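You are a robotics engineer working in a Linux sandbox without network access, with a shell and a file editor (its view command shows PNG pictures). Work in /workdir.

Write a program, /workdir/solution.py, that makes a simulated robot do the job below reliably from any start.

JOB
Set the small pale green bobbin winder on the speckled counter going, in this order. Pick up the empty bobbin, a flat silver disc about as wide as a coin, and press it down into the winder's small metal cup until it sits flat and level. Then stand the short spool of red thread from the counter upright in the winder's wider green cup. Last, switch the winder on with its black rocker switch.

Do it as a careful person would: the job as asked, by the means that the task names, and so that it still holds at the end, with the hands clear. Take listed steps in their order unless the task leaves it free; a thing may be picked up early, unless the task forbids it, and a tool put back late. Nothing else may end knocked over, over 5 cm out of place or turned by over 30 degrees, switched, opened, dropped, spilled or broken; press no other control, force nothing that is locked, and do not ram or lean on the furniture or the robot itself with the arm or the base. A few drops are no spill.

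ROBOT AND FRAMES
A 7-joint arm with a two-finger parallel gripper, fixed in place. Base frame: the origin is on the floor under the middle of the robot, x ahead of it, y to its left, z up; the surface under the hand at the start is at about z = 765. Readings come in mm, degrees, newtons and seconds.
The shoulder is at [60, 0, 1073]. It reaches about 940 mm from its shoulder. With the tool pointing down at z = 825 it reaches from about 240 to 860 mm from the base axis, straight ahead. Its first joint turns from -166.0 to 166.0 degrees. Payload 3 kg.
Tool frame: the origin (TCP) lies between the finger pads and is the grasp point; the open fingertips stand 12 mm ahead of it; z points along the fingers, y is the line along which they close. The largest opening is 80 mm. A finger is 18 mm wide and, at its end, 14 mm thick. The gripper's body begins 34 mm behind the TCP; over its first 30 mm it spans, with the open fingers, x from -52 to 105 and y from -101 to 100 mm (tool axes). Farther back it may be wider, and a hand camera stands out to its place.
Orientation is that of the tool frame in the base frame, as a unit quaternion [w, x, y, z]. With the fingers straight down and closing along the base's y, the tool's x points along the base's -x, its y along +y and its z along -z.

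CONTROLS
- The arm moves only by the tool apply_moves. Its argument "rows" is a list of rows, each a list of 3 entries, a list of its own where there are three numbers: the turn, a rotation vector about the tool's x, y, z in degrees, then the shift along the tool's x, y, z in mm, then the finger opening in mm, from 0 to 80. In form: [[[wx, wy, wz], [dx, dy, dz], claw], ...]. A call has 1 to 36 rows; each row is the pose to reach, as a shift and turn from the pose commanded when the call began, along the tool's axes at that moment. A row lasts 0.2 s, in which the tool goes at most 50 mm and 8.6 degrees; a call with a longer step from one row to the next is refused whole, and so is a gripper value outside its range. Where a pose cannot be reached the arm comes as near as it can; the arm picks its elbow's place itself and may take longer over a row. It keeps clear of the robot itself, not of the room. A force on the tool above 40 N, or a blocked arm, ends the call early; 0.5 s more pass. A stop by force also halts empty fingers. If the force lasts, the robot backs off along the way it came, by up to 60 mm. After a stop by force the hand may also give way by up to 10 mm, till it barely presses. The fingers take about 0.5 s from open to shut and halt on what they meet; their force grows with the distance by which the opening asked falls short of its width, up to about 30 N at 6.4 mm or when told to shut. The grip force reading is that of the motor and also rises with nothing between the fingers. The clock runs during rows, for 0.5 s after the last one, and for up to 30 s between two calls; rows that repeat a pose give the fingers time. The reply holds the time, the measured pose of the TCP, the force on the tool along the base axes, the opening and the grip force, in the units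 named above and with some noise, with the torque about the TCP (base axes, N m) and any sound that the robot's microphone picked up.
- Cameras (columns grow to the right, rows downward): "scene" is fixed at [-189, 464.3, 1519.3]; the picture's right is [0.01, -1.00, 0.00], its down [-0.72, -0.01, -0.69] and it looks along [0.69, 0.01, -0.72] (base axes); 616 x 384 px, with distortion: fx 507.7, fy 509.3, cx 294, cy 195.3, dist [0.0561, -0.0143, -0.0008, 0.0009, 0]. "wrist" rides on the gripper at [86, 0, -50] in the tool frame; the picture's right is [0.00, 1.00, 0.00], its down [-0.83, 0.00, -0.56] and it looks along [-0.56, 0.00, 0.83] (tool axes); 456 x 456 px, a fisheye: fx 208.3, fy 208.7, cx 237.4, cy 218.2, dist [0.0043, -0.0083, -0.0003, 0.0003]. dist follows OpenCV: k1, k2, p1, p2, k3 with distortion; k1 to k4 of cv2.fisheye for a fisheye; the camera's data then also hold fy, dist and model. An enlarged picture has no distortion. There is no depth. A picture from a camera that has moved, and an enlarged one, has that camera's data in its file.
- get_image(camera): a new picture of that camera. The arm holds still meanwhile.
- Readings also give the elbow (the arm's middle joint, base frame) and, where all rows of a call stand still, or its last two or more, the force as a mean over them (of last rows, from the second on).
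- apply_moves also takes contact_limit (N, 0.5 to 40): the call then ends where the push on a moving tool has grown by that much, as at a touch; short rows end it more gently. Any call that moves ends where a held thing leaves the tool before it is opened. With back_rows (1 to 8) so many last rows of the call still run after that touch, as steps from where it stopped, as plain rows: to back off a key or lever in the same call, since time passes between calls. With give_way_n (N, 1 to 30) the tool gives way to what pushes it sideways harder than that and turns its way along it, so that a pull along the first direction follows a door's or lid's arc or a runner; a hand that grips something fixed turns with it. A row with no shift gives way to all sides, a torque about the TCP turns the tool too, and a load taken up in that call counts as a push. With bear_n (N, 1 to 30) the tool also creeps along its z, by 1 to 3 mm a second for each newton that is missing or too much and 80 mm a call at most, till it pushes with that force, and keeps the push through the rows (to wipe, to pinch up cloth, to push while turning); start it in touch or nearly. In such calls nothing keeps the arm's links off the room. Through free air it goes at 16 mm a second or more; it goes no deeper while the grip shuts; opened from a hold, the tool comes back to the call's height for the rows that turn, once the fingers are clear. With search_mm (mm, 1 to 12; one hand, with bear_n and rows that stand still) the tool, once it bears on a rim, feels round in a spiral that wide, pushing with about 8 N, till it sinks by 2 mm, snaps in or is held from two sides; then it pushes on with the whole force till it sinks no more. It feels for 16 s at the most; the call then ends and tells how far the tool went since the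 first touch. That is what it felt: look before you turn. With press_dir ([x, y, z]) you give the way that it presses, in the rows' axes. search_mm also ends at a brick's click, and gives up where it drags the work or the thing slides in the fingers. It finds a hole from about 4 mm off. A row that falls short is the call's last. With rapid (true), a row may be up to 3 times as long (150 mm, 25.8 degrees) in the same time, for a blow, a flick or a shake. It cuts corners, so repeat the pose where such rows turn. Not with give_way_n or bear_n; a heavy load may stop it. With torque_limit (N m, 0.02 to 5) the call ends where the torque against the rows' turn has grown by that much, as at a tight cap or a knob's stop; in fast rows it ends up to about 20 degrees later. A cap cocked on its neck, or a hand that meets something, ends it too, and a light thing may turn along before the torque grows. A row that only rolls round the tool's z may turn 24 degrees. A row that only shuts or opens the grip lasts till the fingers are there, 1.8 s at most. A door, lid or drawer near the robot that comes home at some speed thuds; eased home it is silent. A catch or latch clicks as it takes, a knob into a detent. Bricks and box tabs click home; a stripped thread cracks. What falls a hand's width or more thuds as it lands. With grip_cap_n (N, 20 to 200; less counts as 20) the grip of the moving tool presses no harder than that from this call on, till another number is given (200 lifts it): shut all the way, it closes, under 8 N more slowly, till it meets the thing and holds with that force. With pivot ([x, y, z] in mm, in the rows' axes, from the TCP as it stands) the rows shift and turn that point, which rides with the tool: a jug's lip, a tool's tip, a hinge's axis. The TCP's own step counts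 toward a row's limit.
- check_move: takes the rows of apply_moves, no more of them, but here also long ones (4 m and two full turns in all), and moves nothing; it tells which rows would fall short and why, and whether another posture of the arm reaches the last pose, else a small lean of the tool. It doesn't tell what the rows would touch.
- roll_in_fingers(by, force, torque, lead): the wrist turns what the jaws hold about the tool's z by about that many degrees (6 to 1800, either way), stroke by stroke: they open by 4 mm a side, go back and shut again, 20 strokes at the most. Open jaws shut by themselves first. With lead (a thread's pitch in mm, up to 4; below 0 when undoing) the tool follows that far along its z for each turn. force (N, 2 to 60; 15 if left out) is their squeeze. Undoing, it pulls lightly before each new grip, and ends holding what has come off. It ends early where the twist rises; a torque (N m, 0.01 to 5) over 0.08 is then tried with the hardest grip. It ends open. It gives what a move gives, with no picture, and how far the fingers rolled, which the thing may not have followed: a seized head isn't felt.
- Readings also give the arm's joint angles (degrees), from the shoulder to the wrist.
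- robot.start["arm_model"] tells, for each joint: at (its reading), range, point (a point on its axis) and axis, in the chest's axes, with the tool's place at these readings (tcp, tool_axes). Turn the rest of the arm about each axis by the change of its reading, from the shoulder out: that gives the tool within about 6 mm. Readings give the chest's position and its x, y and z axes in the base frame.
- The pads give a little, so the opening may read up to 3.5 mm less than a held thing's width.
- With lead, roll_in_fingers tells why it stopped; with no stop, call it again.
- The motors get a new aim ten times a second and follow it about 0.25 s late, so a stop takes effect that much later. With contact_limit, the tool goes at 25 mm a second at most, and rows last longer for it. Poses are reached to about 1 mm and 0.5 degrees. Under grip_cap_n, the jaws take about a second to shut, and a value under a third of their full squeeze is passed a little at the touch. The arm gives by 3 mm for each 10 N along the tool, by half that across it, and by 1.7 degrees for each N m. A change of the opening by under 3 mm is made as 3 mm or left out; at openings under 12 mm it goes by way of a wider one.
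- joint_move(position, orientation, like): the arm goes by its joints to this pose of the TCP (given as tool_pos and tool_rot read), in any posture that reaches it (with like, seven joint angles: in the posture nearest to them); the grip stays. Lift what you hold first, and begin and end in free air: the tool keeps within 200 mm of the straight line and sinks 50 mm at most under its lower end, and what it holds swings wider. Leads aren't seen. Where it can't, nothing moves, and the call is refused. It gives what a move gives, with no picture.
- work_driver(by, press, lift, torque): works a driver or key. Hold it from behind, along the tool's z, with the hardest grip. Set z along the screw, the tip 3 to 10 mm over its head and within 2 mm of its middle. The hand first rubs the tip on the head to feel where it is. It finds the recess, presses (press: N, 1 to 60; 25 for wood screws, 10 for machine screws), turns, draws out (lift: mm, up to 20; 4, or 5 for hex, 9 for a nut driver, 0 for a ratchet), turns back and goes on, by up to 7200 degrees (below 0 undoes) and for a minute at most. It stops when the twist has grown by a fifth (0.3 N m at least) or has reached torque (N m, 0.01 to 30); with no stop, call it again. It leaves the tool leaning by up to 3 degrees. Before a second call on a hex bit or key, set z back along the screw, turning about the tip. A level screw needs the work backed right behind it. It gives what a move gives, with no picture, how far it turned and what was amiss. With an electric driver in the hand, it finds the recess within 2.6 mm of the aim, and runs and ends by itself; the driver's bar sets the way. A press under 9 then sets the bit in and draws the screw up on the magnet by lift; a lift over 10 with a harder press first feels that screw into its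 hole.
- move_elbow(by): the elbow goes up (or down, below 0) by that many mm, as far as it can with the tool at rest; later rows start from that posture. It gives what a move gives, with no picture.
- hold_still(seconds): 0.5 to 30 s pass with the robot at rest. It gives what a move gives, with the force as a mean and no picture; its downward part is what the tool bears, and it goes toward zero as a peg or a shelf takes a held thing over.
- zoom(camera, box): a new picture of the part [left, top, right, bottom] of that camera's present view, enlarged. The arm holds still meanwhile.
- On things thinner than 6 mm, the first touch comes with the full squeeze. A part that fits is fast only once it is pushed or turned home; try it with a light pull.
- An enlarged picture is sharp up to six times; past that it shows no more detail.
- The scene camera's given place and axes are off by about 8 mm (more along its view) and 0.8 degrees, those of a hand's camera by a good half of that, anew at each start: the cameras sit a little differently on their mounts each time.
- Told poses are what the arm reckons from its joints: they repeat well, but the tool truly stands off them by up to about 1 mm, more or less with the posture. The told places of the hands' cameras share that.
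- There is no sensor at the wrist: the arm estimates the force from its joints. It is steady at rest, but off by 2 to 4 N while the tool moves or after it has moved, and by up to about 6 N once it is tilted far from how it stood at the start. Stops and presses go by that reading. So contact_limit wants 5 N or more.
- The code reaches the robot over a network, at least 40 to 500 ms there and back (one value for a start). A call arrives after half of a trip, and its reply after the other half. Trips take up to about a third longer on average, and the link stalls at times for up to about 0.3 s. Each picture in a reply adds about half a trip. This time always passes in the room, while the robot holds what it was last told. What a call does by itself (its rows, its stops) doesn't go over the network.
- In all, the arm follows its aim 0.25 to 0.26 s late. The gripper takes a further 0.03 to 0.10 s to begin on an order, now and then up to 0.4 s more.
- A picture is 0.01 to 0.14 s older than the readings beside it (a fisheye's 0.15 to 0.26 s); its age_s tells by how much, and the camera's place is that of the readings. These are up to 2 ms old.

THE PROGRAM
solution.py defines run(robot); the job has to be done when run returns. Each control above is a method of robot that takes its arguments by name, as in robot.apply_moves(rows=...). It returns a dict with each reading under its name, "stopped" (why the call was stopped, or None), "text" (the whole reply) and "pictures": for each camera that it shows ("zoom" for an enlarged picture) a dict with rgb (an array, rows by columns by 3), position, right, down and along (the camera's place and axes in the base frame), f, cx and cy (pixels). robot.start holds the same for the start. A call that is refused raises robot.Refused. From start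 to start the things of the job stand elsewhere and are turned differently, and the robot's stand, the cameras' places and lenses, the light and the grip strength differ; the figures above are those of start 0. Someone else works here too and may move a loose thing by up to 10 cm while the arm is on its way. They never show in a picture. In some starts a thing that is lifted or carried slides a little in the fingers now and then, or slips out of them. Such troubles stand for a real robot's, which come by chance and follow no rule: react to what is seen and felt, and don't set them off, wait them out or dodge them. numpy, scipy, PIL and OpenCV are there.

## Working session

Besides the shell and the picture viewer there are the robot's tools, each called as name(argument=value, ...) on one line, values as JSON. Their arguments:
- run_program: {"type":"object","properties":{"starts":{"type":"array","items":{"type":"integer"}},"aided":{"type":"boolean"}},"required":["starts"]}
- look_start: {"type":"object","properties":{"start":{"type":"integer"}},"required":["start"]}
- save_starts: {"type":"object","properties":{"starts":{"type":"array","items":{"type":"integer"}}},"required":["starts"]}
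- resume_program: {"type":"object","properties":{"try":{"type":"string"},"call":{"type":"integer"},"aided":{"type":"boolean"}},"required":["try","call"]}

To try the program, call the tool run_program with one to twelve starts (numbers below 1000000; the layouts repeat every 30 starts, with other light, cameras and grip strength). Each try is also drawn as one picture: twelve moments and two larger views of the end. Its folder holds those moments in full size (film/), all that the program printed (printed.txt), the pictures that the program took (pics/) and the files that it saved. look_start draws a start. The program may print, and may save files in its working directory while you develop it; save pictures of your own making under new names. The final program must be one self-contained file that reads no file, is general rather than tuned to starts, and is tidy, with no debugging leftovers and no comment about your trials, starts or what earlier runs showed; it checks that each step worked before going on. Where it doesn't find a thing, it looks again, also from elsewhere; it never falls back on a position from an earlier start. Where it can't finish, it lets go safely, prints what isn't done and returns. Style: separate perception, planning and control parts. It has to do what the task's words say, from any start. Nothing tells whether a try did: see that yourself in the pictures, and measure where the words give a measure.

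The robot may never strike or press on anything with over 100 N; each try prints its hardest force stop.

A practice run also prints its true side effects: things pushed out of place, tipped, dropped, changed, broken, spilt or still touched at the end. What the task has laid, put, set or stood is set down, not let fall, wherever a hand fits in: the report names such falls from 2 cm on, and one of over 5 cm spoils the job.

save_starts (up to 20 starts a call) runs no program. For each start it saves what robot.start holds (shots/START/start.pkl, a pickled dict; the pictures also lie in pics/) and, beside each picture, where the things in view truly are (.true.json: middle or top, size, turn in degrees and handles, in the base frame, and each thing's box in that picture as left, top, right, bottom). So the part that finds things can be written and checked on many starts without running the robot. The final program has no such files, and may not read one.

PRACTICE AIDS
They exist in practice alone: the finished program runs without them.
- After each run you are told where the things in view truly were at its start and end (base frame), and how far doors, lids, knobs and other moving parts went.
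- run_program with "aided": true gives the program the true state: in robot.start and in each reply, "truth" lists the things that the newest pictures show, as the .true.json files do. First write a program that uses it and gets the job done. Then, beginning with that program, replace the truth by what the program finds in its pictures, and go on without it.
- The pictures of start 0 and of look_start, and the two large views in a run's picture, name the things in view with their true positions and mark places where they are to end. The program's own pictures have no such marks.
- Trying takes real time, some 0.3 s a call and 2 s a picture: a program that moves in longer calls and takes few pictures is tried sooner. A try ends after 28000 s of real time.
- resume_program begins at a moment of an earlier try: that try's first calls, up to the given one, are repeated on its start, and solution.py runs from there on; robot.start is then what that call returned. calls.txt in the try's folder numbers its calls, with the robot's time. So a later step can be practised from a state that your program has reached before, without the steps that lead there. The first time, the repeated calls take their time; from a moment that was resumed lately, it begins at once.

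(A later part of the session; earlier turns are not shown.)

```bash
cd /workdir; cat > tab.py <<'E'
import pickle,json,numpy as np
for i in range(30):
    s=pickle.load(open(f'shots/{i}/start.pkl','rb'))
    t=json.load(open(f'shots/{i}/pics/000_scene.true.json'))['things']
    print(i,'tool',s['tool_pos'],s['tool_rot'],'cam',s['pictures']['scene']['position'],s['pictures']['scene']['along'], s['chest position'], s['pictures']['scene']['rgb'].shape, s['pictures']['wrist']['rgb'].shape)
    for x in t:
        print('    ',x['name'],x.get('centre',x.get('top')),x.get('size'),x.get('yaw'),x.get('handles',''),x.get('now',''),x.get('box'))
E
python3 tab.py
python3 - <<'E'
import pickle,cv2,numpy as np
for k in range(5):
    ims=[]
    for i in range(k*6,k*6+6):
        s=pickle.load(open(f'/workdir/shots/{i}/start.pkl','rb'))
        im=s['pictures']['scene']['rgb'][:,:,::-1].copy()
        cv2.putText(im,str(i),(5,25),0,0.9,(0,255,255),2)
        ims.append(im)
    m=np.vstack([np.hstack(ims[j*2:j*2+2]) for j in range(3)])
    cv2.imwrite(f'/workdir/m{k}.png',m)
E
```

```text
0 tool [421.1, 241.3, 1097.0] [0.0, 0.0, 1.0, -0.001] cam [-189.   464.3 1519.3] [ 0.6924  0.0091 -0.7215] [0.0, 0.0, 1073.0] (384, 616, 3) (456, 456, 3)
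     empty bobbin [356.0, 610.0, 771.0] [21.0, 21.0, 12.0] -159.0   [219, 264, 231, 278]
     bobbin winder bobbin seat [448.0, 634.0, 811.0] [24.0, 24.0] -45.0   None
     thread spool [195.0, 621.0, 786.0] [28.0, 28.0, 42.0] -74.0   [194, 336, 216, 367]
     bobbin winder spool holder [400.0, 689.0, 808.0] [31.0, 31.0] -45.0   None
     bobbin winder power switch [400.0, 640.0, 813.0] None None [[393.0, 633.0, 818.0]] -7.0 [201, 231, 216, 244]
     card in a laminating pouch [495.0, 240.0, 795.0] [125.0, 170.0, 1.0] -45.0   [368, 168, 480, 248]
     laminator reverse button [527.0, 463.0, 858.0] None None [[527.0, 463.0, 861.0]] -0.0 [302, 166, 311, 175]
     laminator [615.0, 361.0, 810.0] [320.0, 520.0, 90.0] -45.0   [237, 92, 495, 266]
     thread spool [290.0, 431.0, 786.0] [28.0, 28.0, 42.0] 45.0   [318, 285, 335, 313]
1 tool [136.5, 539.2, 1149.8] [0.0, 0.0, 1.0, 0.001] cam [ 750.3  155.6 1552.7] [-0.6136  0.3678 -0.6987] [-0.1, -0.1, 1072.9] (384, 616, 3) (456, 456, 3)
     empty bobbin [265.0, 321.0, 771.0] [21.0, 21.0, 12.0] 142.0   [227, 308, 239, 322]
     bobbin winder bobbin seat [518.0, 634.0, 811.0] [24.0, 24.0] -45.0   None
     thread spool [371.0, 601.0, 786.0] [28.0, 28.0, 42.0] -36.0   [389, 274, 407, 300]
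     bobbin winder spool holder [470.0, 689.0, 808.0] [31.0, 31.0] -45.0   None
     bobbin winder power switch [471.0, 640.0, 813.0] None None [[464.0, 633.0, 818.0]] -7.0 [447, 304, 465, 318]
     thread spool [226.0, 792.0, 1071.0] [28.0, 28.0, 42.0] 45.0   [448, 68, 469, 91]
     sewing machine handwheel [307.0, 697.0, 985.0] None None [[308.0, 696.0, 985.0]] 0.0 [414, 144, 459, 186]
     sewing machine stitch dial [202.0, 704.0, 915.0] None None [[197.0, 699.0, 915.0]] 0.0 [385, 150, 401, 172]
     sewing machine [165.0, 857.0, 915.0] [400.0, 255.0, 300.0] -45.0   [360, 27, 498, 256]
     sewing machine power switch [301.0, 704.0, 805.0] None None [[304.0, 700.0, 796.0]] -7.0 [414, 227, 424, 240]
     thread spool [361.0, 431.0, 786.0] [28.0, 28.0, 42.0] 45.0   [307, 310, 324, 338]
     sewing machine start button [12.0, 917.0, 950.0] None None [[10.0, 915.0, 950.0]] -0.0 None
2 tool [124.0, 383.0, 1076.4] [0.0, 0.0, 1.0, 0.0] cam [ 735.4 -103.3 1425.7] [-0.5477  0.6363 -0.5434] [0.2, -0.0, 1073.0] (384, 616, 3) (456, 456, 3)
     empty bobbin [309.0, 322.0, 771.0] [21.0, 21.0, 12.0] 125.0   [256, 320, 269, 334]
     bobbin winder bobbin seat [518.0, 634.0, 811.0] [24.0, 24.0] -45.0   None
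     thread spool [477.0, 519.0, 786.0] [28.0, 28.0, 42.0] -142.0   [404, 286, 423, 316]
     bobbin winder spool holder [470.0, 689.0, 808.0] [31.0, 31.0] -45.0   None
     bobbin winder power switch [471.0, 640.0, 813.0] None None [[464.0, 633.0, 818.0]] -7.0 [437, 249, 454, 256]
     sewing machine stitch dial [202.0, 704.0, 915.0] None None [[197.0, 699.0, 915.0]] 0.0 [340, 136, 354, 155]
     sewing machine handwheel [307.0, 697.0, 985.0] None None [[308.0, 696.0, 985.0]] 0.0 [374, 110, 415, 150]
     thread spool [361.0, 431.0, 786.0] [28.0, 28.0, 42.0] 45.0   [320, 283, 336, 313]
     thread spool [226.0, 792.0, 1071.0] [28.0, 28.0, 42.0] 45.0   [381, 50, 397, 68]
3 tool [365.1, 396.9, 1126.0] [0.001, 0.0, 1.0, 0.0] cam [ 660.7 -370.  1454.5] [-0.2631  0.7524 -0.6039] [0.0, -0.1, 1072.9] (384, 616, 3) (456, 456, 3)
     empty bobbin [306.0, 334.0, 771.0] [21.0, 21.0, 12.0] -29.0   [239, 229, 249, 239]
     bobbin winder bobbin seat [715.0, 182.0, 811.0] [24.0, 24.0] -90.0   None
     thread spool [372.0, 378.0, 786.0] [28.0, 28.0, 42.0] 99.0   [277, 209, 291, 234]
     bobbin winder spool holder [720.0, 255.0, 808.0] [31.0, 31.0] -90.0   None
     bobbin winder power switch [685.0, 220.0, 813.0] None None [[676.0, 220.0, 818.0]] -7.0 [426, 307, 446, 322]
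     sewing machine stitch dial [540.0, 455.0, 915.0] None None [[534.0, 455.0, 915.0]] 0.0 [373, 153, 386, 174]
     thread spool [620.0, 500.0, 1071.0] [28.0, 28.0, 42.0] 0.0   [437, 67, 456, 90]
     sewing machine handwheel [610.0, 376.0, 985.0] None None [[610.0, 375.0, 985.0]] 0.0 [396, 138, 444, 184]
     sewing machine [623.0, 590.0, 915.0] [400.0, 255.0, 300.0] -90.0   [345, 41, 498, 269]
     sewing machine power switch [610.0, 385.0, 805.0] None None [[610.0, 380.0, 796.0]] -7.0 [400, 233, 410, 248]
     sewing machine foot lever [610.0, 659.0, 933.0] None None [[610.0, 645.0, 933.0]] 0.2 None
     sewing machine reverse button [557.0, 740.0, 985.0] None None [[554.0, 740.0, 985.0]] -0.0 None
     leather bookmark [370.0, 620.0, 766.0] [40.0, 130.0, 2.0] -90.0   [290, 157, 347, 177]
     thread spool [460.0, 150.0, 786.0] [28.0, 28.0, 42.0] 0.0   [277, 304, 294, 334]
     sewing machine start button [557.0, 740.0, 950.0] None None [[554.0, 740.0, 950.0]] -0.0 None
4 tool [367.8, -157.2, 1102.5] [0.0, 0.0, 1.0, 0.0] cam [  23.8  575.1 1427.7] [ 0.5959 -0.635  -0.4916] [0.1, 0.2, 1073.0] (384, 616, 3) (456, 456, 3)
     empty bobbin [688.0, 200.0, 771.0] [21.0, 21.0, 12.0] -112.0   [177, 314, 188, 326]
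     bobbin winder bobbin seat [765.0, 82.0, 811.0] [24.0, 24.0] -90.0   None
     thread spool [386.0, -74.0, 786.0] [28.0, 28.0, 42.0] -89.0   [400, 302, 419, 331]
     bobbin winder spool holder [770.0, 155.0, 808.0] [31.0, 31.0] -90.0   None
     bobbin winder power switch [735.0, 120.0, 813.0] None None [[726.0, 120.0, 818.0]] -7.0 [194, 266, 207, 276]
     card in a laminating pouch [520.0, -230.0, 795.0] [125.0, 170.0, 1.0] -90.0   [347, 220, 449, 277]
     thread spool [510.0, 50.0, 786.0] [28.0, 28.0, 42.0] 0.0   [303, 304, 319, 333]
     laminator reverse button [700.0, -95.0, 858.0] None None [[700.0, -95.0, 861.0]] -0.0 [287, 212, 295, 219]
5 tool [285.7, 391.9, 1122.3] [0.0, 0.001, 1.0, 0.0] cam [-461.8  559.4 1468.3] [ 0.7888 -0.1954 -0.5828] [0.0, 0.0, 1072.8] (384, 616, 3) (456, 456, 3)
     empty bobbin [132.0, 574.0, 771.0] [21.0, 21.0, 12.0] 60.0   [198, 336, 211, 351]
     bobbin winder bobbin seat [377.0, 634.0, 811.0] [24.0, 24.0] -45.0   None
     thread spool [110.0, 386.0, 786.0] [28.0, 28.0, 42.0] 120.0   [309, 311, 326, 341]
     bobbin winder spool holder [329.0, 689.0, 808.0] [31.0, 31.0] -45.0   None
     bobbin winder power switch [329.0, 640.0, 813.0] None None [[322.0, 633.0, 818.0]] -7.0 [149, 249, 165, 258]
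     laminator reverse button [456.0, 463.0, 858.0] None None [[456.0, 463.0, 861.0]] -0.0 [234, 180, 243, 187]
     thread spool [219.0, 431.0, 786.0] [28.0, 28.0, 42.0] 45.0   [269, 271, 285, 298]
     sewing machine handwheel [165.0, 698.0, 985.0] None None [[166.0, 696.0, 985.0]] 0.0 [78, 218, 124, 264]
     card in a laminating pouch [424.0, 240.0, 795.0] [125.0, 170.0, 1.0] -45.0   [295, 176, 390, 229]
     bobbin winder spindle cup [377.0, 634.0, 811.0] None None  0.0 [151, 231, 166, 243]
     laminator [545.0, 361.0, 810.0] [320.0, 520.0, 90.0] -45.0   [162, 124, 400, 249]
     bobbin winder [347.0, 658.0, 794.0] [130.0, 90.0, 58.0] -45.0   [114, 229, 187, 292]
     sewing machine stitch dial [60.0, 704.0, 915.0] None None [[56.0, 699.0, 915.0]] 0.0 [84, 318, 116, 350]
     button [715.0, 497.0, 1150.0] [22.0, 22.0, 3.0] -64.0   [193, 3, 200, 8]
6 tool [147.7, 437.4, 1116.5] [0.0, 0.0, 1.0, 0.0] cam [ 403.  -268.8 1489.5] [-0.142   0.7875 -0.5998] [-0.1, -0.0, 1073.2] (384, 616, 3) (456, 456, 3)
     empty bobbin [248.0, 421.0, 771.0] [21.0, 21.0, 12.0] -169.0   [277, 261, 287, 272]
     bobbin winder bobbin seat [518.0, 634.0, 811.0] [24.0, 24.0] -45.0   None
     thread spool [342.0, 238.0, 786.0] [28.0, 28.0, 42.0] -41.0   [306, 329, 322, 357]
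     bobbin winder spool holder [470.0, 689.0, 808.0] [31.0, 31.0] -45.0   None
     bobbin winder power switch [471.0, 640.0, 813.0] None None [[464.0, 633.0, 818.0]] -7.0 [389, 198, 401, 205]
     sewing machine handwheel [307.0, 697.0, 985.0] None None [[308.0, 696.0, 985.0]] 0.0 [316, 99, 348, 134]
     sewing machine stitch dial [202.0, 704.0, 915.0] None None [[197.0, 699.0, 915.0]] 0.0 [280, 130, 295, 147]
     thread spool [226.0, 792.0, 1071.0] [28.0, 28.0, 42.0] 45.0   [299, 51, 312, 67]
     thread spool [361.0, 431.0, 786.0] [28.0, 28.0, 42.0] 45.0   [330, 253, 345, 278]
     sewing machine power switch [301.0, 704.0, 805.0] None None [[304.0, 700.0, 796.0]] -7.0 [323, 175, 329, 186]
7 tool [399.9, 296.8, 1138.6] [0.0, -0.001, 1.0, 0.0] cam [ 223.8 -497.3 1463.7] [ 0.2527  0.7639 -0.5938] [-0.0, 0.0, 1073.0] (384, 616, 3) (456, 456, 3)
     empty bobbin [380.0, 325.0, 771.0] [21.0, 21.0, 12.0] -4.0   [239, 219, 248, 229]
     bobbin winder bobbin seat [765.0, 132.0, 811.0] [24.0, 24.0] -90.0   None
     thread spool [381.0, -9.0, 786.0] [28.0, 28.0, 42.0] -31.0   [282, 325, 299, 355]
     bobbin winder spool holder [770.0, 205.0, 808.0] [31.0, 31.0] -90.0   None
     bobbin winder power switch [735.0, 170.0, 813.0] None None [[726.0, 170.0, 818.0]] -7.0 [419, 216, 435, 224]
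     sewing machine handwheel [660.0, 326.0, 985.0] None None [[660.0, 325.0, 985.0]] 0.0 [350, 98, 388, 135]
     sewing machine stitch dial [590.0, 405.0, 915.0] None None [[584.0, 405.0, 915.0]] 0.0 [316, 125, 330, 143]
     thread spool [670.0, 450.0, 1071.0] [28.0, 28.0, 42.0] 0.0   [346, 41, 361, 59]
     thread spool [510.0, 100.0, 786.0] [28.0, 28.0, 42.0] 0.0   [330, 263, 346, 290]
     sewing machine power switch [660.0, 335.0, 805.0] None None [[660.0, 330.0, 796.0]] -7.0 [357, 179, 364, 191]
     sewing machine [673.0, 540.0, 915.0] [400.0, 255.0, 300.0] -90.0   [265, 27, 414, 204]
8 tool [-46.3, 457.7, 1120.4] [0.0, 0.0, 1.0, 0.0] cam [ 433.6  -16.7 1674.1] [-0.167   0.4972 -0.8514] [-0.2, -0.1, 1073.1] (384, 616, 3) (456, 456, 3)
     empty bobbin [340.0, 238.0, 771.0] [21.0, 21.0, 12.0] -162.0   [285, 300, 294, 312]
     bobbin winder bobbin seat [518.0, 634.0, 811.0] [24.0, 24.0] -45.0   None
     thread spool [397.0, 610.0, 786.0] [28.0, 28.0, 42.0] 136.0   [351, 165, 365, 183]
     bobbin winder spool holder [470.0, 689.0, 808.0] [31.0, 31.0] -45.0   None
     bobbin winder power switch [470.0, 640.0, 813.0] None None [[464.0, 633.0, 818.0]] -7.0 [385, 162, 397, 170]
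     sewing machine stitch dial [202.0, 704.0, 915.0] None None [[197.0, 699.0, 915.0]] 0.0 [290, 85, 304, 102]
     leather bookmark [-35.0, 700.0, 766.0] [40.0, 130.0, 2.0] -45.0   [194, 101, 241, 125]
     thread spool [226.0, 792.0, 1071.0] [28.0, 28.0, 42.0] 45.0   [315, 5, 328, 24]
     sewing machine handwheel [307.0, 698.0, 985.0] None None [[308.0, 696.0, 985.0]] 0.0 [324, 67, 357, 100]
9 tool [-32.7, 492.0, 1094.3] [0.0, 0.0, 1.0, 0.001] cam [ 464.4  124.2 1560.8] [-0.3562  0.5113 -0.7821] [-0.1, 0.1, 1073.0] (384, 616, 3) (456, 456, 3)
     empty bobbin [348.0, 523.0, 771.0] [21.0, 21.0, 12.0] 2.0   [370, 307, 384, 322]
     bobbin winder bobbin seat [412.0, 599.0, 811.0] [24.0, 24.0] -45.0   None
     thread spool [132.0, 546.0, 786.0] [28.0, 28.0, 42.0] 90.0   [272, 225, 288, 251]
     bobbin winder spool holder [364.0, 654.0, 808.0] [31.0, 31.0] -45.0   None
     bobbin winder power switch [364.0, 605.0, 813.0] None None [[358.0, 598.0, 818.0]] -7.0 [404, 266, 422, 276]
     sewing machine stitch dial [96.0, 668.0, 915.0] None None [[91.0, 664.0, 915.0]] 0.0 [293, 129, 309, 151]
     thread spool [120.0, 757.0, 1071.0] [28.0, 28.0, 42.0] 45.0   [338, 28, 357, 54]
     sewing machine handwheel [200.0, 662.0, 985.0] None None [[202.0, 661.0, 985.0]] 0.0 [331, 115, 379, 159]
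     sewing machine [58.0, 822.0, 915.0] [400.0, 255.0, 300.0] -45.0   [257, -6, 419, 219]
     leather bookmark [-141.0, 665.0, 766.0] [40.0, 130.0, 2.0] -45.0   [179, 134, 241, 156]
     sewing machine foot lever [0.0, 862.0, 933.0] None None [[11.0, 852.0, 933.0]] 0.2 None
     sewing machine power switch [194.0, 668.0, 805.0] None None [[198.0, 665.0, 796.0]] -7.0 [341, 197, 350, 209]
     leather bookmark [-180.0, 704.0, 766.0] [40.0, 130.0, 2.0] -45.0   [179, 118, 238, 138]
     sewing machine start button [-94.0, 882.0, 950.0] None None [[-96.0, 880.0, 950.0]] -0.0 [283, 23, 287, 34]
     thread spool [255.0, 396.0, 786.0] [28.0, 28.0, 42.0] 45.0   [278, 325, 296, 353]
10 tool [-82.4, 478.2, 1140.5] [0.0, 0.0, 1.0, 0.0] cam [ 460.1 -234.  1451. ] [-0.2862  0.759  -0.5848] [0.2, 0.0, 1072.9] (384, 616, 3) (456, 456, 3)
     empty bobbin [28.0, 541.0, 771.0] [21.0, 21.0, 12.0] 87.0   [237, 206, 246, 215]
     bobbin winder bobbin seat [483.0, 670.0, 811.0] [24.0, 24.0] -45.0   None
     thread spool [370.0, 254.0, 786.0] [28.0, 28.0, 42.0] -105.0   [337, 329, 355, 358]
     bobbin winder spool holder [435.0, 725.0, 808.0] [31.0, 31.0] -45.0   None
     bobbin winder power switch [435.0, 675.0, 813.0] None None [[429.0, 669.0, 818.0]] -7.0 [415, 199, 427, 205]
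     sewing machine stitch dial [167.0, 739.0, 915.0] None None [[162.0, 735.0, 915.0]] 0.0 [315, 124, 329, 140]
     thread spool [191.0, 827.0, 1071.0] [28.0, 28.0, 42.0] 45.0   [340, 49, 353, 64]
11 tool [-37.2, 456.5, 1168.6] [0.0, 0.0, 1.0, 0.0] cam [ 485.1 -112.3 1362.4] [-0.344   0.8013 -0.4895] [-0.1, -0.1, 1073.0] (384, 616, 3) (456, 456, 3)
     empty bobbin [211.0, 501.0, 771.0] [21.0, 21.0, 12.0] -13.0   [279, 311, 292, 324]
     bobbin winder bobbin seat [448.0, 564.0, 811.0] [24.0, 24.0] -45.0   None
     thread spool [279.0, 472.0, 786.0] [28.0, 28.0, 42.0] 11.0   [310, 317, 328, 350]
     bobbin winder spool holder [400.0, 619.0, 808.0] [31.0, 31.0] -45.0   None
     bobbin winder power switch [400.0, 569.0, 813.0] None None [[393.0, 563.0, 818.0]] -7.0 [401, 296, 421, 307]
     thread spool [156.0, 721.0, 1071.0] [28.0, 28.0, 42.0] 45.0   [298, 85, 314, 105]
     sewing machine stitch dial [131.0, 633.0, 915.0] None None [[127.0, 629.0, 915.0]] 0.0 [264, 185, 282, 209]
     sewing machine handwheel [236.0, 627.0, 985.0] None None [[237.0, 626.0, 985.0]] 0.0 [306, 150, 352, 195]
     sewing machine reverse button [-59.0, 846.0, 985.0] None None [[-61.0, 844.0, 985.0]] -0.0 None
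     sewing machine [94.0, 787.0, 915.0] [400.0, 255.0, 300.0] -45.0   [208, 74, 390, 286]
     leather bookmark [-106.0, 629.0, 766.0] [40.0, 130.0, 2.0] -45.0   [137, 229, 204, 252]
     sewing machine foot lever [36.0, 827.0, 933.0] None None [[46.0, 817.0, 933.0]] 0.2 None
     sewing machine start button [-59.0, 846.0, 950.0] None None [[-61.0, 844.0, 950.0]] -0.0 [233, 119, 238, 128]
12 tool [322.2, 362.9, 1154.7] [0.0, 0.0, 1.0, 0.0] cam [  15.1 1012.  1437.4] [ 0.3056 -0.7338 -0.6067] [0.1, -0.0, 1073.1] (384, 616, 3) (456, 456, 3)
     empty bobbin [107.0, 414.0, 771.0] [21.0, 21.0, 12.0] 162.0   [379, 293, 392, 307]
     bobbin winder bobbin seat [483.0, 599.0, 811.0] [24.0, 24.0] -45.0   None
     thread spool [491.0, 434.0, 786.0] [28.0, 28.0, 42.0] -62.0   [169, 227, 188, 254]
     bobbin winder spool holder [435.0, 654.0, 808.0] [31.0, 31.0] -45.0   None
     bobbin winder power switch [435.0, 605.0, 813.0] None None [[428.0, 598.0, 818.0]] -7.0 [137, 300, 157, 315]
     sewing machine handwheel [271.0, 662.0, 985.0] None None [[272.0, 661.0, 985.0]] 0.0 [177, 255, 236, 282]
< truncated lines 152-192 >
...0] 45.0   [294, 227, 310, 253]
     laminator [615.0, 360.0, 810.0] [320.0, 520.0, 90.0] -45.0   [106, 283, 400, 397]
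17 tool [149.4, 467.2, 1151.2] [0.0, 0.0, 1.0, 0.0] cam [ 748.8   77.1 1349.4] [-0.6767  0.5561 -0.4825] [0.1, -0.1, 1073.0] (384, 616, 3) (456, 456, 3)
     empty bobbin [37.0, 549.0, 771.0] [21.0, 21.0, 12.0] 177.0   [239, 241, 250, 252]
     bobbin winder bobbin seat [448.0, 634.0, 811.0] [24.0, 24.0] -45.0   None
     thread spool [195.0, 623.0, 786.0] [28.0, 28.0, 42.0] 123.0   [320, 248, 335, 276]
     bobbin winder spool holder [400.0, 689.0, 808.0] [31.0, 31.0] -45.0   None
     bobbin winder power switch [400.0, 640.0, 813.0] None None [[393.0, 633.0, 818.0]] -7.0 [418, 299, 437, 311]
     sewing machine handwheel [236.0, 698.0, 985.0] None None [[237.0, 696.0, 985.0]] 0.0 [359, 135, 405, 181]
     thread spool [156.0, 792.0, 1071.0] [28.0, 28.0, 42.0] 45.0   [380, 73, 397, 92]
     sewing machine stitch dial [131.0, 704.0, 915.0] None None [[127.0, 699.0, 915.0]] 0.0 [330, 164, 344, 184]
     thread spool [290.0, 431.0, 786.0] [28.0, 28.0, 42.0] 45.0   [268, 323, 287, 358]
     sewing machine power switch [230.0, 704.0, 805.0] None None [[234.0, 700.0, 796.0]] -7.0 [369, 239, 378, 254]
18 tool [467.6, 182.9, 1154.3] [0.0, 0.0, 1.0, 0.0] cam [ 184.8 1001.4 1553.2] [ 0.0774 -0.671  -0.7374] [-0.1, -0.1, 1073.0] (384, 616, 3) (456, 456, 3)
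     empty bobbin [411.0, 530.0, 771.0] [21.0, 21.0, 12.0] 102.0   [221, 256, 230, 266]
     bobbin winder bobbin seat [412.0, 670.0, 811.0] [24.0, 24.0] -45.0   None
     thread spool [91.0, 439.0, 786.0] [28.0, 28.0, 42.0] -51.0   [350, 229, 363, 248]
     bobbin winder spool holder [364.0, 725.0, 808.0] [31.0, 31.0] -45.0   None
     bobbin winder power switch [364.0, 675.0, 813.0] None None [[358.0, 669.0, 818.0]] -7.0 [221, 305, 235, 319]
     card in a laminating pouch [460.0, 276.0, 795.0] [125.0, 170.0, 1.0] -45.0   [191, 156, 264, 207]
     laminator [580.0, 396.0, 810.0] [320.0, 520.0, 90.0] -45.0   [58, 147, 275, 296]
     laminator reverse button [492.0, 498.0, 858.0] None None [[492.0, 498.0, 861.0]] -0.0 [186, 224, 194, 231]
19 tool [-12.3, 456.6, 1100.0] [0.0, 0.0, 1.0, 0.0] cam [ 871.1  214.7 1365.3] [-0.7528  0.4022 -0.521 ] [0.2, -0.1, 1072.9] (384, 616, 3) (456, 456, 3)
     empty bobbin [279.0, 603.0, 771.0] [21.0, 21.0, 12.0] -166.0   [327, 273, 340, 286]
     bobbin winder bobbin seat [483.0, 670.0, 811.0] [24.0, 24.0] -45.0   None
     thread spool [387.0, 479.0, 786.0] [28.0, 28.0, 42.0] -11.0   [290, 324, 310, 360]
     bobbin winder spool holder [435.0, 725.0, 808.0] [31.0, 31.0] -45.0   None
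     bobbin winder power switch [435.0, 675.0, 813.0] None None [[428.0, 669.0, 818.0]] -7.0 [421, 300, 442, 313]
     sewing machine stitch dial [166.0, 739.0, 915.0] None None [[162.0, 735.0, 915.0]] 0.0 [360, 149, 374, 170]
     sewing machine handwheel [271.0, 733.0, 985.0] None None [[272.0, 732.0, 985.0]] 0.0 [384, 126, 432, 174]
     thread spool [191.0, 827.0, 1071.0] [28.0, 28.0, 42.0] 45.0   [422, 59, 442, 81]
     leather bookmark [-71.0, 735.0, 766.0] [40.0, 130.0, 2.0] -45.0   [275, 165, 333, 183]
20 tool [7.9, 543.1, 1165.5] [0.0, 0.0, 1.0, 0.0] cam [ 729.9  446.6 1525. ] [-0.6796  0.2051 -0.7044] [-0.0, -0.1, 1072.9] (384, 616, 3) (456, 456, 3)
     empty bobbin [267.0, 675.0, 771.0] [21.0, 21.0, 12.0] 41.0   [332, 289, 344, 302]
     bobbin winder bobbin seat [412.0, 670.0, 811.0] [24.0, 24.0] -45.0   None
     thread spool [315.0, 631.0, 786.0] [28.0, 28.0, 42.0] 105.0   [316, 305, 334, 333]
     bobbin winder spool holder [364.0, 725.0, 808.0] [31.0, 31.0] -45.0   None
     bobbin winder power switch [364.0, 675.0, 813.0] None None [[358.0, 669.0, 818.0]] -7.0 [352, 321, 371, 337]
     thread spool [120.0, 827.0, 1071.0] [28.0, 28.0, 42.0] 45.0   [397, 86, 417, 110]
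     sewing machine handwheel [200.0, 733.0, 985.0] None None [[202.0, 732.0, 985.0]] 0.0 [344, 159, 390, 202]
     sewing machine stitch dial [96.0, 739.0, 915.0] None None [[91.0, 735.0, 915.0]] 0.0 [335, 160, 341, 180]
     sewing machine [58.0, 893.0, 915.0] [400.0, 255.0, 300.0] -45.0   [306, 46, 482, 282]
21 tool [89.1, 365.0, 1116.1] [0.0, -0.001, 1.0, 0.0] cam [  -8.1 1036.8 1526.3] [ 0.3269 -0.6099 -0.7219] [0.1, -0.1, 1072.8] (384, 616, 3) (456, 456, 3)
     empty bobbin [346.0, 544.0, 771.0] [21.0, 21.0, 12.0] 164.0   [248, 235, 260, 248]
     bobbin winder bobbin seat [448.0, 705.0, 811.0] [24.0, 24.0] -45.0   None
     thread spool [165.0, 448.0, 786.0] [28.0, 28.0, 42.0] 144.0   [358, 224, 375, 251]
     bobbin winder spool holder [400.0, 760.0, 808.0] [31.0, 31.0] -45.0   None
     bobbin winder power switch [400.0, 711.0, 813.0] None None [[393.0, 704.0, 818.0]] -7.0 [160, 277, 179, 290]
     thread spool [290.0, 502.0, 786.0] [28.0, 28.0, 42.0] 45.0   [284, 219, 299, 245]
     sewing machine handwheel [236.0, 768.0, 985.0] None None [[237.0, 767.0, 985.0]] 0.0 [192, 266, 250, 293]
22 tool [524.4, 189.5, 1073.9] [0.0, 0.003, 1.0, -0.001] cam [ -42.4  778.1 1600.5] [ 0.4294 -0.465  -0.7742] [-0.0, -0.0, 1073.0] (384, 616, 3) (456, 456, 3)
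     empty bobbin [126.0, 477.0, 771.0] [21.0, 21.0, 12.0] 112.0   [330, 345, 342, 359]
     bobbin winder bobbin seat [448.0, 634.0, 811.0] [24.0, 24.0] -45.0   None
     thread spool [229.0, 517.0, 786.0] [28.0, 28.0, 42.0] -93.0   [270, 314, 286, 339]
     bobbin winder spool holder [400.0, 689.0, 808.0] [31.0, 31.0] -45.0   None
     bobbin winder power switch [400.0, 640.0, 813.0] None None [[393.0, 633.0, 818.0]] -7.0 [152, 300, 168, 311]
     card in a laminating pouch [495.0, 240.0, 795.0] [125.0, 170.0, 1.0] -45.0   [241, 145, 318, 187]
     laminator [615.0, 360.0, 810.0] [320.0, 520.0, 90.0] -45.0   [75, 100, 321, 230]
     laminator reverse button [527.0, 463.0, 858.0] None None [[527.0, 463.0, 861.0]] -0.0 [184, 191, 194, 199]
     white buttons drawer [803.0, 514.0, 1162.0] None None [[752.0, 463.0, 1156.0]] 0.0 [51, -8, 81, 32]
     thread spool [290.0, 431.0, 786.0] [28.0, 28.0, 42.0] 45.0   [279, 263, 293, 287]
23 tool [425.2, 319.3, 1120.3] [0.0, 0.001, 1.0, 0.0] cam [-366.4  413.4 1471.7] [ 0.8284 -0.0234 -0.5596] [0.1, 0.2, 1073.0] (384, 616, 3) (456, 456, 3)
     empty bobbin [370.0, 564.0, 771.0] [21.0, 21.0, 12.0] -148.0   [201, 278, 213, 291]
     bobbin winder bobbin seat [483.0, 670.0, 811.0] [24.0, 24.0] -45.0   None
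     thread spool [252.0, 354.0, 786.0] [28.0, 28.0, 42.0] -132.0   [313, 312, 330, 341]
     bobbin winder spool holder [435.0, 725.0, 808.0] [31.0, 31.0] -45.0   None
     bobbin winder power switch [435.0, 675.0, 813.0] None None [[428.0, 669.0, 818.0]] -7.0 [144, 241, 158, 251]
     card in a laminating pouch [530.0, 276.0, 795.0] [125.0, 170.0, 1.0] -45.0   [301, 194, 401, 254]
     laminator reverse button [562.0, 499.0, 858.0] None None [[562.0, 499.0, 861.0]] -0.0 [241, 186, 250, 193]
     thread spool [325.0, 467.0, 786.0] [28.0, 28.0, 42.0] 45.0   [248, 282, 265, 309]
     laminator [651.0, 396.0, 810.0] [320.0, 520.0, 90.0] -45.0   [188, 138, 415, 272]
24 tool [517.2, -138.5, 1134.2] [0.0, 0.0, 1.0, 0.0] cam [ 772.4  755.9 1412.6] [-0.3838 -0.7282 -0.5678] [0.0, 0.1, 1073.1] (384, 616, 3) (456, 456, 3)
     empty bobbin [357.0, 390.0, 771.0] [21.0, 21.0, 12.0] 65.0   [406, 337, 420, 353]
     bobbin winder bobbin seat [765.0, 132.0, 811.0] [24.0, 24.0] -90.0   None
     thread spool [371.0, 163.0, 786.0] [28.0, 28.0, 42.0] 0.0   [325, 243, 340, 268]
     bobbin winder spool holder [770.0, 205.0, 808.0] [31.0, 31.0] -90.0   None
     bobbin winder power switch [735.0, 170.0, 813.0] None None [[726.0, 170.0, 818.0]] -7.0 [129, 308, 149, 323]
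     card in a laminating pouch [520.0, -180.0, 795.0] [125.0, 170.0, 1.0] -90.0   [156, 163, 244, 208]
     laminator reverse button [700.0, -45.0, 858.0] None None [[700.0, -45.0, 861.0]] -0.0 [123, 210, 133, 219]
     laminator [690.0, -180.0, 810.0] [320.0, 520.0, 90.0] -90.0   [-16, 144, 254, 279]
     white buttons drawer [931.0, -204.0, 1162.0] None None [[859.0, -204.0, 1156.0]] 0.0 [-32, 36, -25, 45]
     thread spool [510.0, 100.0, 786.0] [28.0, 28.0, 42.0] 0.0   [245, 245, 260, 264]
     grey buttons drawer [931.0, -302.0, 1162.0] None None [[859.0, -302.0, 1156.0]] 0.0 [-32, 20, -26, 28]
25 tool [357.0, 328.8, 1089.6] [0.0, 0.0, 1.0, 0.0] cam [-439.7  377.6 1417.4] [ 0.8338 -0.0086 -0.5521] [-0.1, -0.3, 1073.0] (384, 616, 3) (456, 456, 3)
     empty bobbin [84.0, 422.0, 771.0] [21.0, 21.0, 12.0] -101.0   [264, 335, 277, 349]
     bobbin winder bobbin seat [448.0, 564.0, 811.0] [24.0, 24.0] -45.0   None
     thread spool [358.0, 122.0, 786.0] [28.0, 28.0, 42.0] 98.0   [407, 220, 422, 244]
     bobbin winder spool holder [400.0, 619.0, 808.0] [31.0, 31.0] -45.0   None
     bobbin winder power switch [400.0, 569.0, 813.0] None None [[393.0, 563.0, 818.0]] -7.0 [203, 209, 214, 218]
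     laminator reverse button [527.0, 392.0, 858.0] None None [[527.0, 392.0, 861.0]] -0.0 [285, 163, 292, 169]
     thread spool [290.0, 361.0, 786.0] [28.0, 28.0, 42.0] 45.0   [297, 242, 311, 267]
     sewing machine handwheel [236.0, 627.0, 985.0] None None [[237.0, 626.0, 985.0]] 0.0 [133, 167, 167, 209]
     card in a laminating pouch [495.0, 170.0, 795.0] [125.0, 170.0, 1.0] -45.0   [338, 171, 428, 219]
     bobbin winder spindle cup [448.0, 564.0, 811.0] None None  0.0 [208, 197, 221, 206]
     laminator [615.0, 290.0, 810.0] [320.0, 520.0, 90.0] -45.0   [233, 124, 440, 235]
     bobbin winder [417.0, 587.0, 794.0] [130.0, 90.0, 58.0] -45.0   [169, 195, 236, 244]
     sewing machine stitch dial [131.0, 633.0, 915.0] None None [[127.0, 629.0, 915.0]] 0.0 [122, 248, 149, 273]
     sewing machine power switch [230.0, 633.0, 805.0] None None [[233.0, 629.0, 796.0]] -7.0 None
     thread spool [156.0, 721.0, 1071.0] [28.0, 28.0, 42.0] 45.0   [44, 153, 70, 179]
     button [786.0, 426.0, 1150.0] [22.0, 22.0, 3.0] -64.0   [269, 9, 277, 13]
26 tool [392.2, 257.0, 1175.6] [0.0, 0.0, 1.0, 0.0] cam [-167.9  521.6 1618.5] [ 0.6077 -0.1734 -0.775 ] [-0.0, 0.1, 1073.0] (384, 616, 3) (456, 456, 3)
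     empty bobbin [282.0, 472.0, 771.0] [21.0, 21.0, 12.0] 1.0   [248, 294, 260, 308]
     bobbin winder bobbin seat [483.0, 599.0, 811.0] [24.0, 24.0] -45.0   None
     thread spool [196.0, 395.0, 786.0] [28.0, 28.0, 42.0] 78.0   [301, 316, 317, 342]
     bobbin winder spool holder [435.0, 654.0, 808.0] [31.0, 31.0] -45.0   None
     bobbin winder power switch [435.0, 605.0, 813.0] None None [[428.0, 598.0, 818.0]] -7.0 [158, 230, 174, 242]
     laminator reverse button [562.0, 428.0, 858.0] None None [[562.0, 428.0, 861.0]] -0.0 [238, 150, 247, 157]
     card in a laminating pouch [530.0, 205.0, 795.0] [125.0, 170.0, 1.0] -45.0   [301, 132, 398, 199]
     thread spool [325.0, 396.0, 786.0] [28.0, 28.0, 42.0] 45.0   [281, 253, 296, 278]
27 tool [345.4, 203.2, 1142.4] [0.002, -0.002, 1.0, -0.001] cam [ 471.1 -645.4 1867.8] [-0.0233  0.6666 -0.745 ] [0.1, 0.1, 1073.0] (384, 616, 3) (456, 456, 3)
     empty bobbin [413.0, 99.0, 771.0] [21.0, 21.0, 12.0] 111.0   [282, 264, 290, 273]
     bobbin winder bobbin seat [765.0, 132.0, 811.0] [24.0, 24.0] -90.0   None
     thread spool [351.0, 150.0, 786.0] [28.0, 28.0, 42.0] 117.0   [257, 239, 268, 258]
     bobbin winder spool holder [770.0, 205.0, 808.0] [31.0, 31.0] -90.0   None
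     bobbin winder power switch [735.0, 170.0, 813.0] None None [[726.0, 170.0, 818.0]] -7.0 [409, 235, 420, 242]
     sewing machine handwheel [660.0, 326.0, 985.0] None None [[660.0, 325.0, 985.0]] 0.0 [372, 131, 402, 160]
     sewing machine stitch dial [590.0, 405.0, 915.0] None None [[584.0, 405.0, 915.0]] 0.0 [350, 137, 359, 151]
     thread spool [510.0, 100.0, 786.0] [28.0, 28.0, 42.0] 0.0   [319, 256, 330, 275]
     thread spool [670.0, 450.0, 1071.0] [28.0, 28.0, 42.0] 0.0   [385, 76, 398, 93]
28 tool [250.3, 494.8, 1111.8] [0.0, 0.001, 1.0, 0.001] cam [ 861.  -292.7 1785. ] [-0.4692  0.5562 -0.6859] [-0.2, -0.1, 1073.0] (384, 616, 3) (456, 456, 3)
     empty bobbin [190.0, 476.0, 771.0] [21.0, 21.0, 12.0] -19.0   [282, 208, 290, 216]
     bobbin winder bobbin seat [448.0, 563.0, 811.0] [24.0, 24.0] -45.0   None
     thread spool [304.0, 172.0, 786.0] [28.0, 28.0, 42.0] 44.0   [231, 290, 245, 311]
     bobbin winder spool holder [400.0, 619.0, 808.0] [31.0, 31.0] -45.0   None
     bobbin winder power switch [400.0, 569.0, 813.0] None None [[393.0, 563.0, 818.0]] -7.0 [365, 215, 377, 220]
     sewing machine handwheel [236.0, 627.0, 985.0] None None [[237.0, 626.0, 985.0]] 0.0 [323, 115, 352, 143]
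     sewing machine stitch dial [131.0, 633.0, 915.0] None None [[127.0, 629.0, 915.0]] 0.0 [301, 128, 311, 142]
     sewing machine power switch [230.0, 633.0, 805.0] None None [[234.0, 629.0, 796.0]] -7.0 [330, 175, 336, 184]
     thread spool [290.0, 361.0, 786.0] [28.0, 28.0, 42.0] 45.0   [281, 240, 292, 260]
     bobbin winder spindle cup [448.0, 563.0, 811.0] None None  0.0 [379, 223, 391, 233]
     bobbin winder [417.0, 587.0, 794.0] [130.0, 90.0, 58.0] -45.0   [359, 199, 401, 247]
     sewing machine [94.0, 787.0, 915.0] [400.0, 255.0, 300.0] -45.0   [285, 40, 382, 189]
     laminator reverse button [527.0, 392.0, 858.0] None None [[527.0, 392.0, 861.0]] -0.0 [372, 269, 380, 277]
     thread spool [544.0, 780.0, 1221.0] [28.0, 28.0, 42.0] -41.0   [493, 49, 512, 73]
     thread spool [518.0, 808.0, 1221.0] [28.0, 28.0, 42.0] -40.0   [487, 40, 506, 64]
     thread spool [573.0, 751.0, 1221.0] [28.0, 28.0, 42.0] -40.0   [500, 58, 520, 84]
29 tool [505.2, 211.7, 1090.8] [0.0, 0.0, 1.0, 0.0] cam [-312.6  276.  1508.3] [ 0.7266  0.1932 -0.6594] [-0.0, 0.2, 1072.8] (384, 616, 3) (456, 456, 3)
     empty bobbin [74.0, 573.0, 771.0] [21.0, 21.0, 12.0] -80.0   [188, 340, 201, 354]
     bobbin winder bobbin seat [412.0, 670.0, 811.0] [24.0, 24.0] -45.0   None
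     thread spool [281.0, 516.0, 786.0] [28.0, 28.0, 42.0] 72.0   [254, 250, 268, 274]
     bobbin winder spool holder [364.0, 725.0, 808.0] [31.0, 31.0] -45.0   None
     bobbin winder power switch [364.0, 675.0, 813.0] None None [[358.0, 669.0, 818.0]] -7.0 [200, 208, 209, 218]
     card in a laminating pouch [460.0, 276.0, 795.0] [125.0, 170.0, 1.0] -45.0   [342, 192, 435, 258]
     laminator [580.0, 396.0, 810.0] [320.0, 520.0, 90.0] -45.0   [259, 121, 452, 270]
     laminator reverse button [491.0, 499.0, 858.0] None None [[491.0, 499.0, 861.0]] -0.0 [292, 173, 299, 180]
     button [768.0, 513.0, 1150.0] [22.0, 22.0, 3.0] -40.0   [316, 3, 325, 8]
     button [819.0, 463.0, 1150.0] [22.0, 22.0, 3.0] 12.0   [341, -3, 350, 2]
     button [750.0, 533.0, 1150.0] [22.0, 22.0, 3.0] -64.0   [306, 4, 316, 9]
     grey buttons drawer [836.0, 480.0, 1162.0] None None [[786.0, 429.0, 1156.0]] 0.0 [338, -4, 371, 9]
     white buttons drawer [767.0, 549.0, 1162.0] None None [[716.0, 499.0, 1156.0]] 0.0 [301, -4, 336, 17]
     plotter pen [873.0, 95.0, 864.0] [10.0, 10.0, 123.0] 45.0   [474, 97, 482, 115]
```

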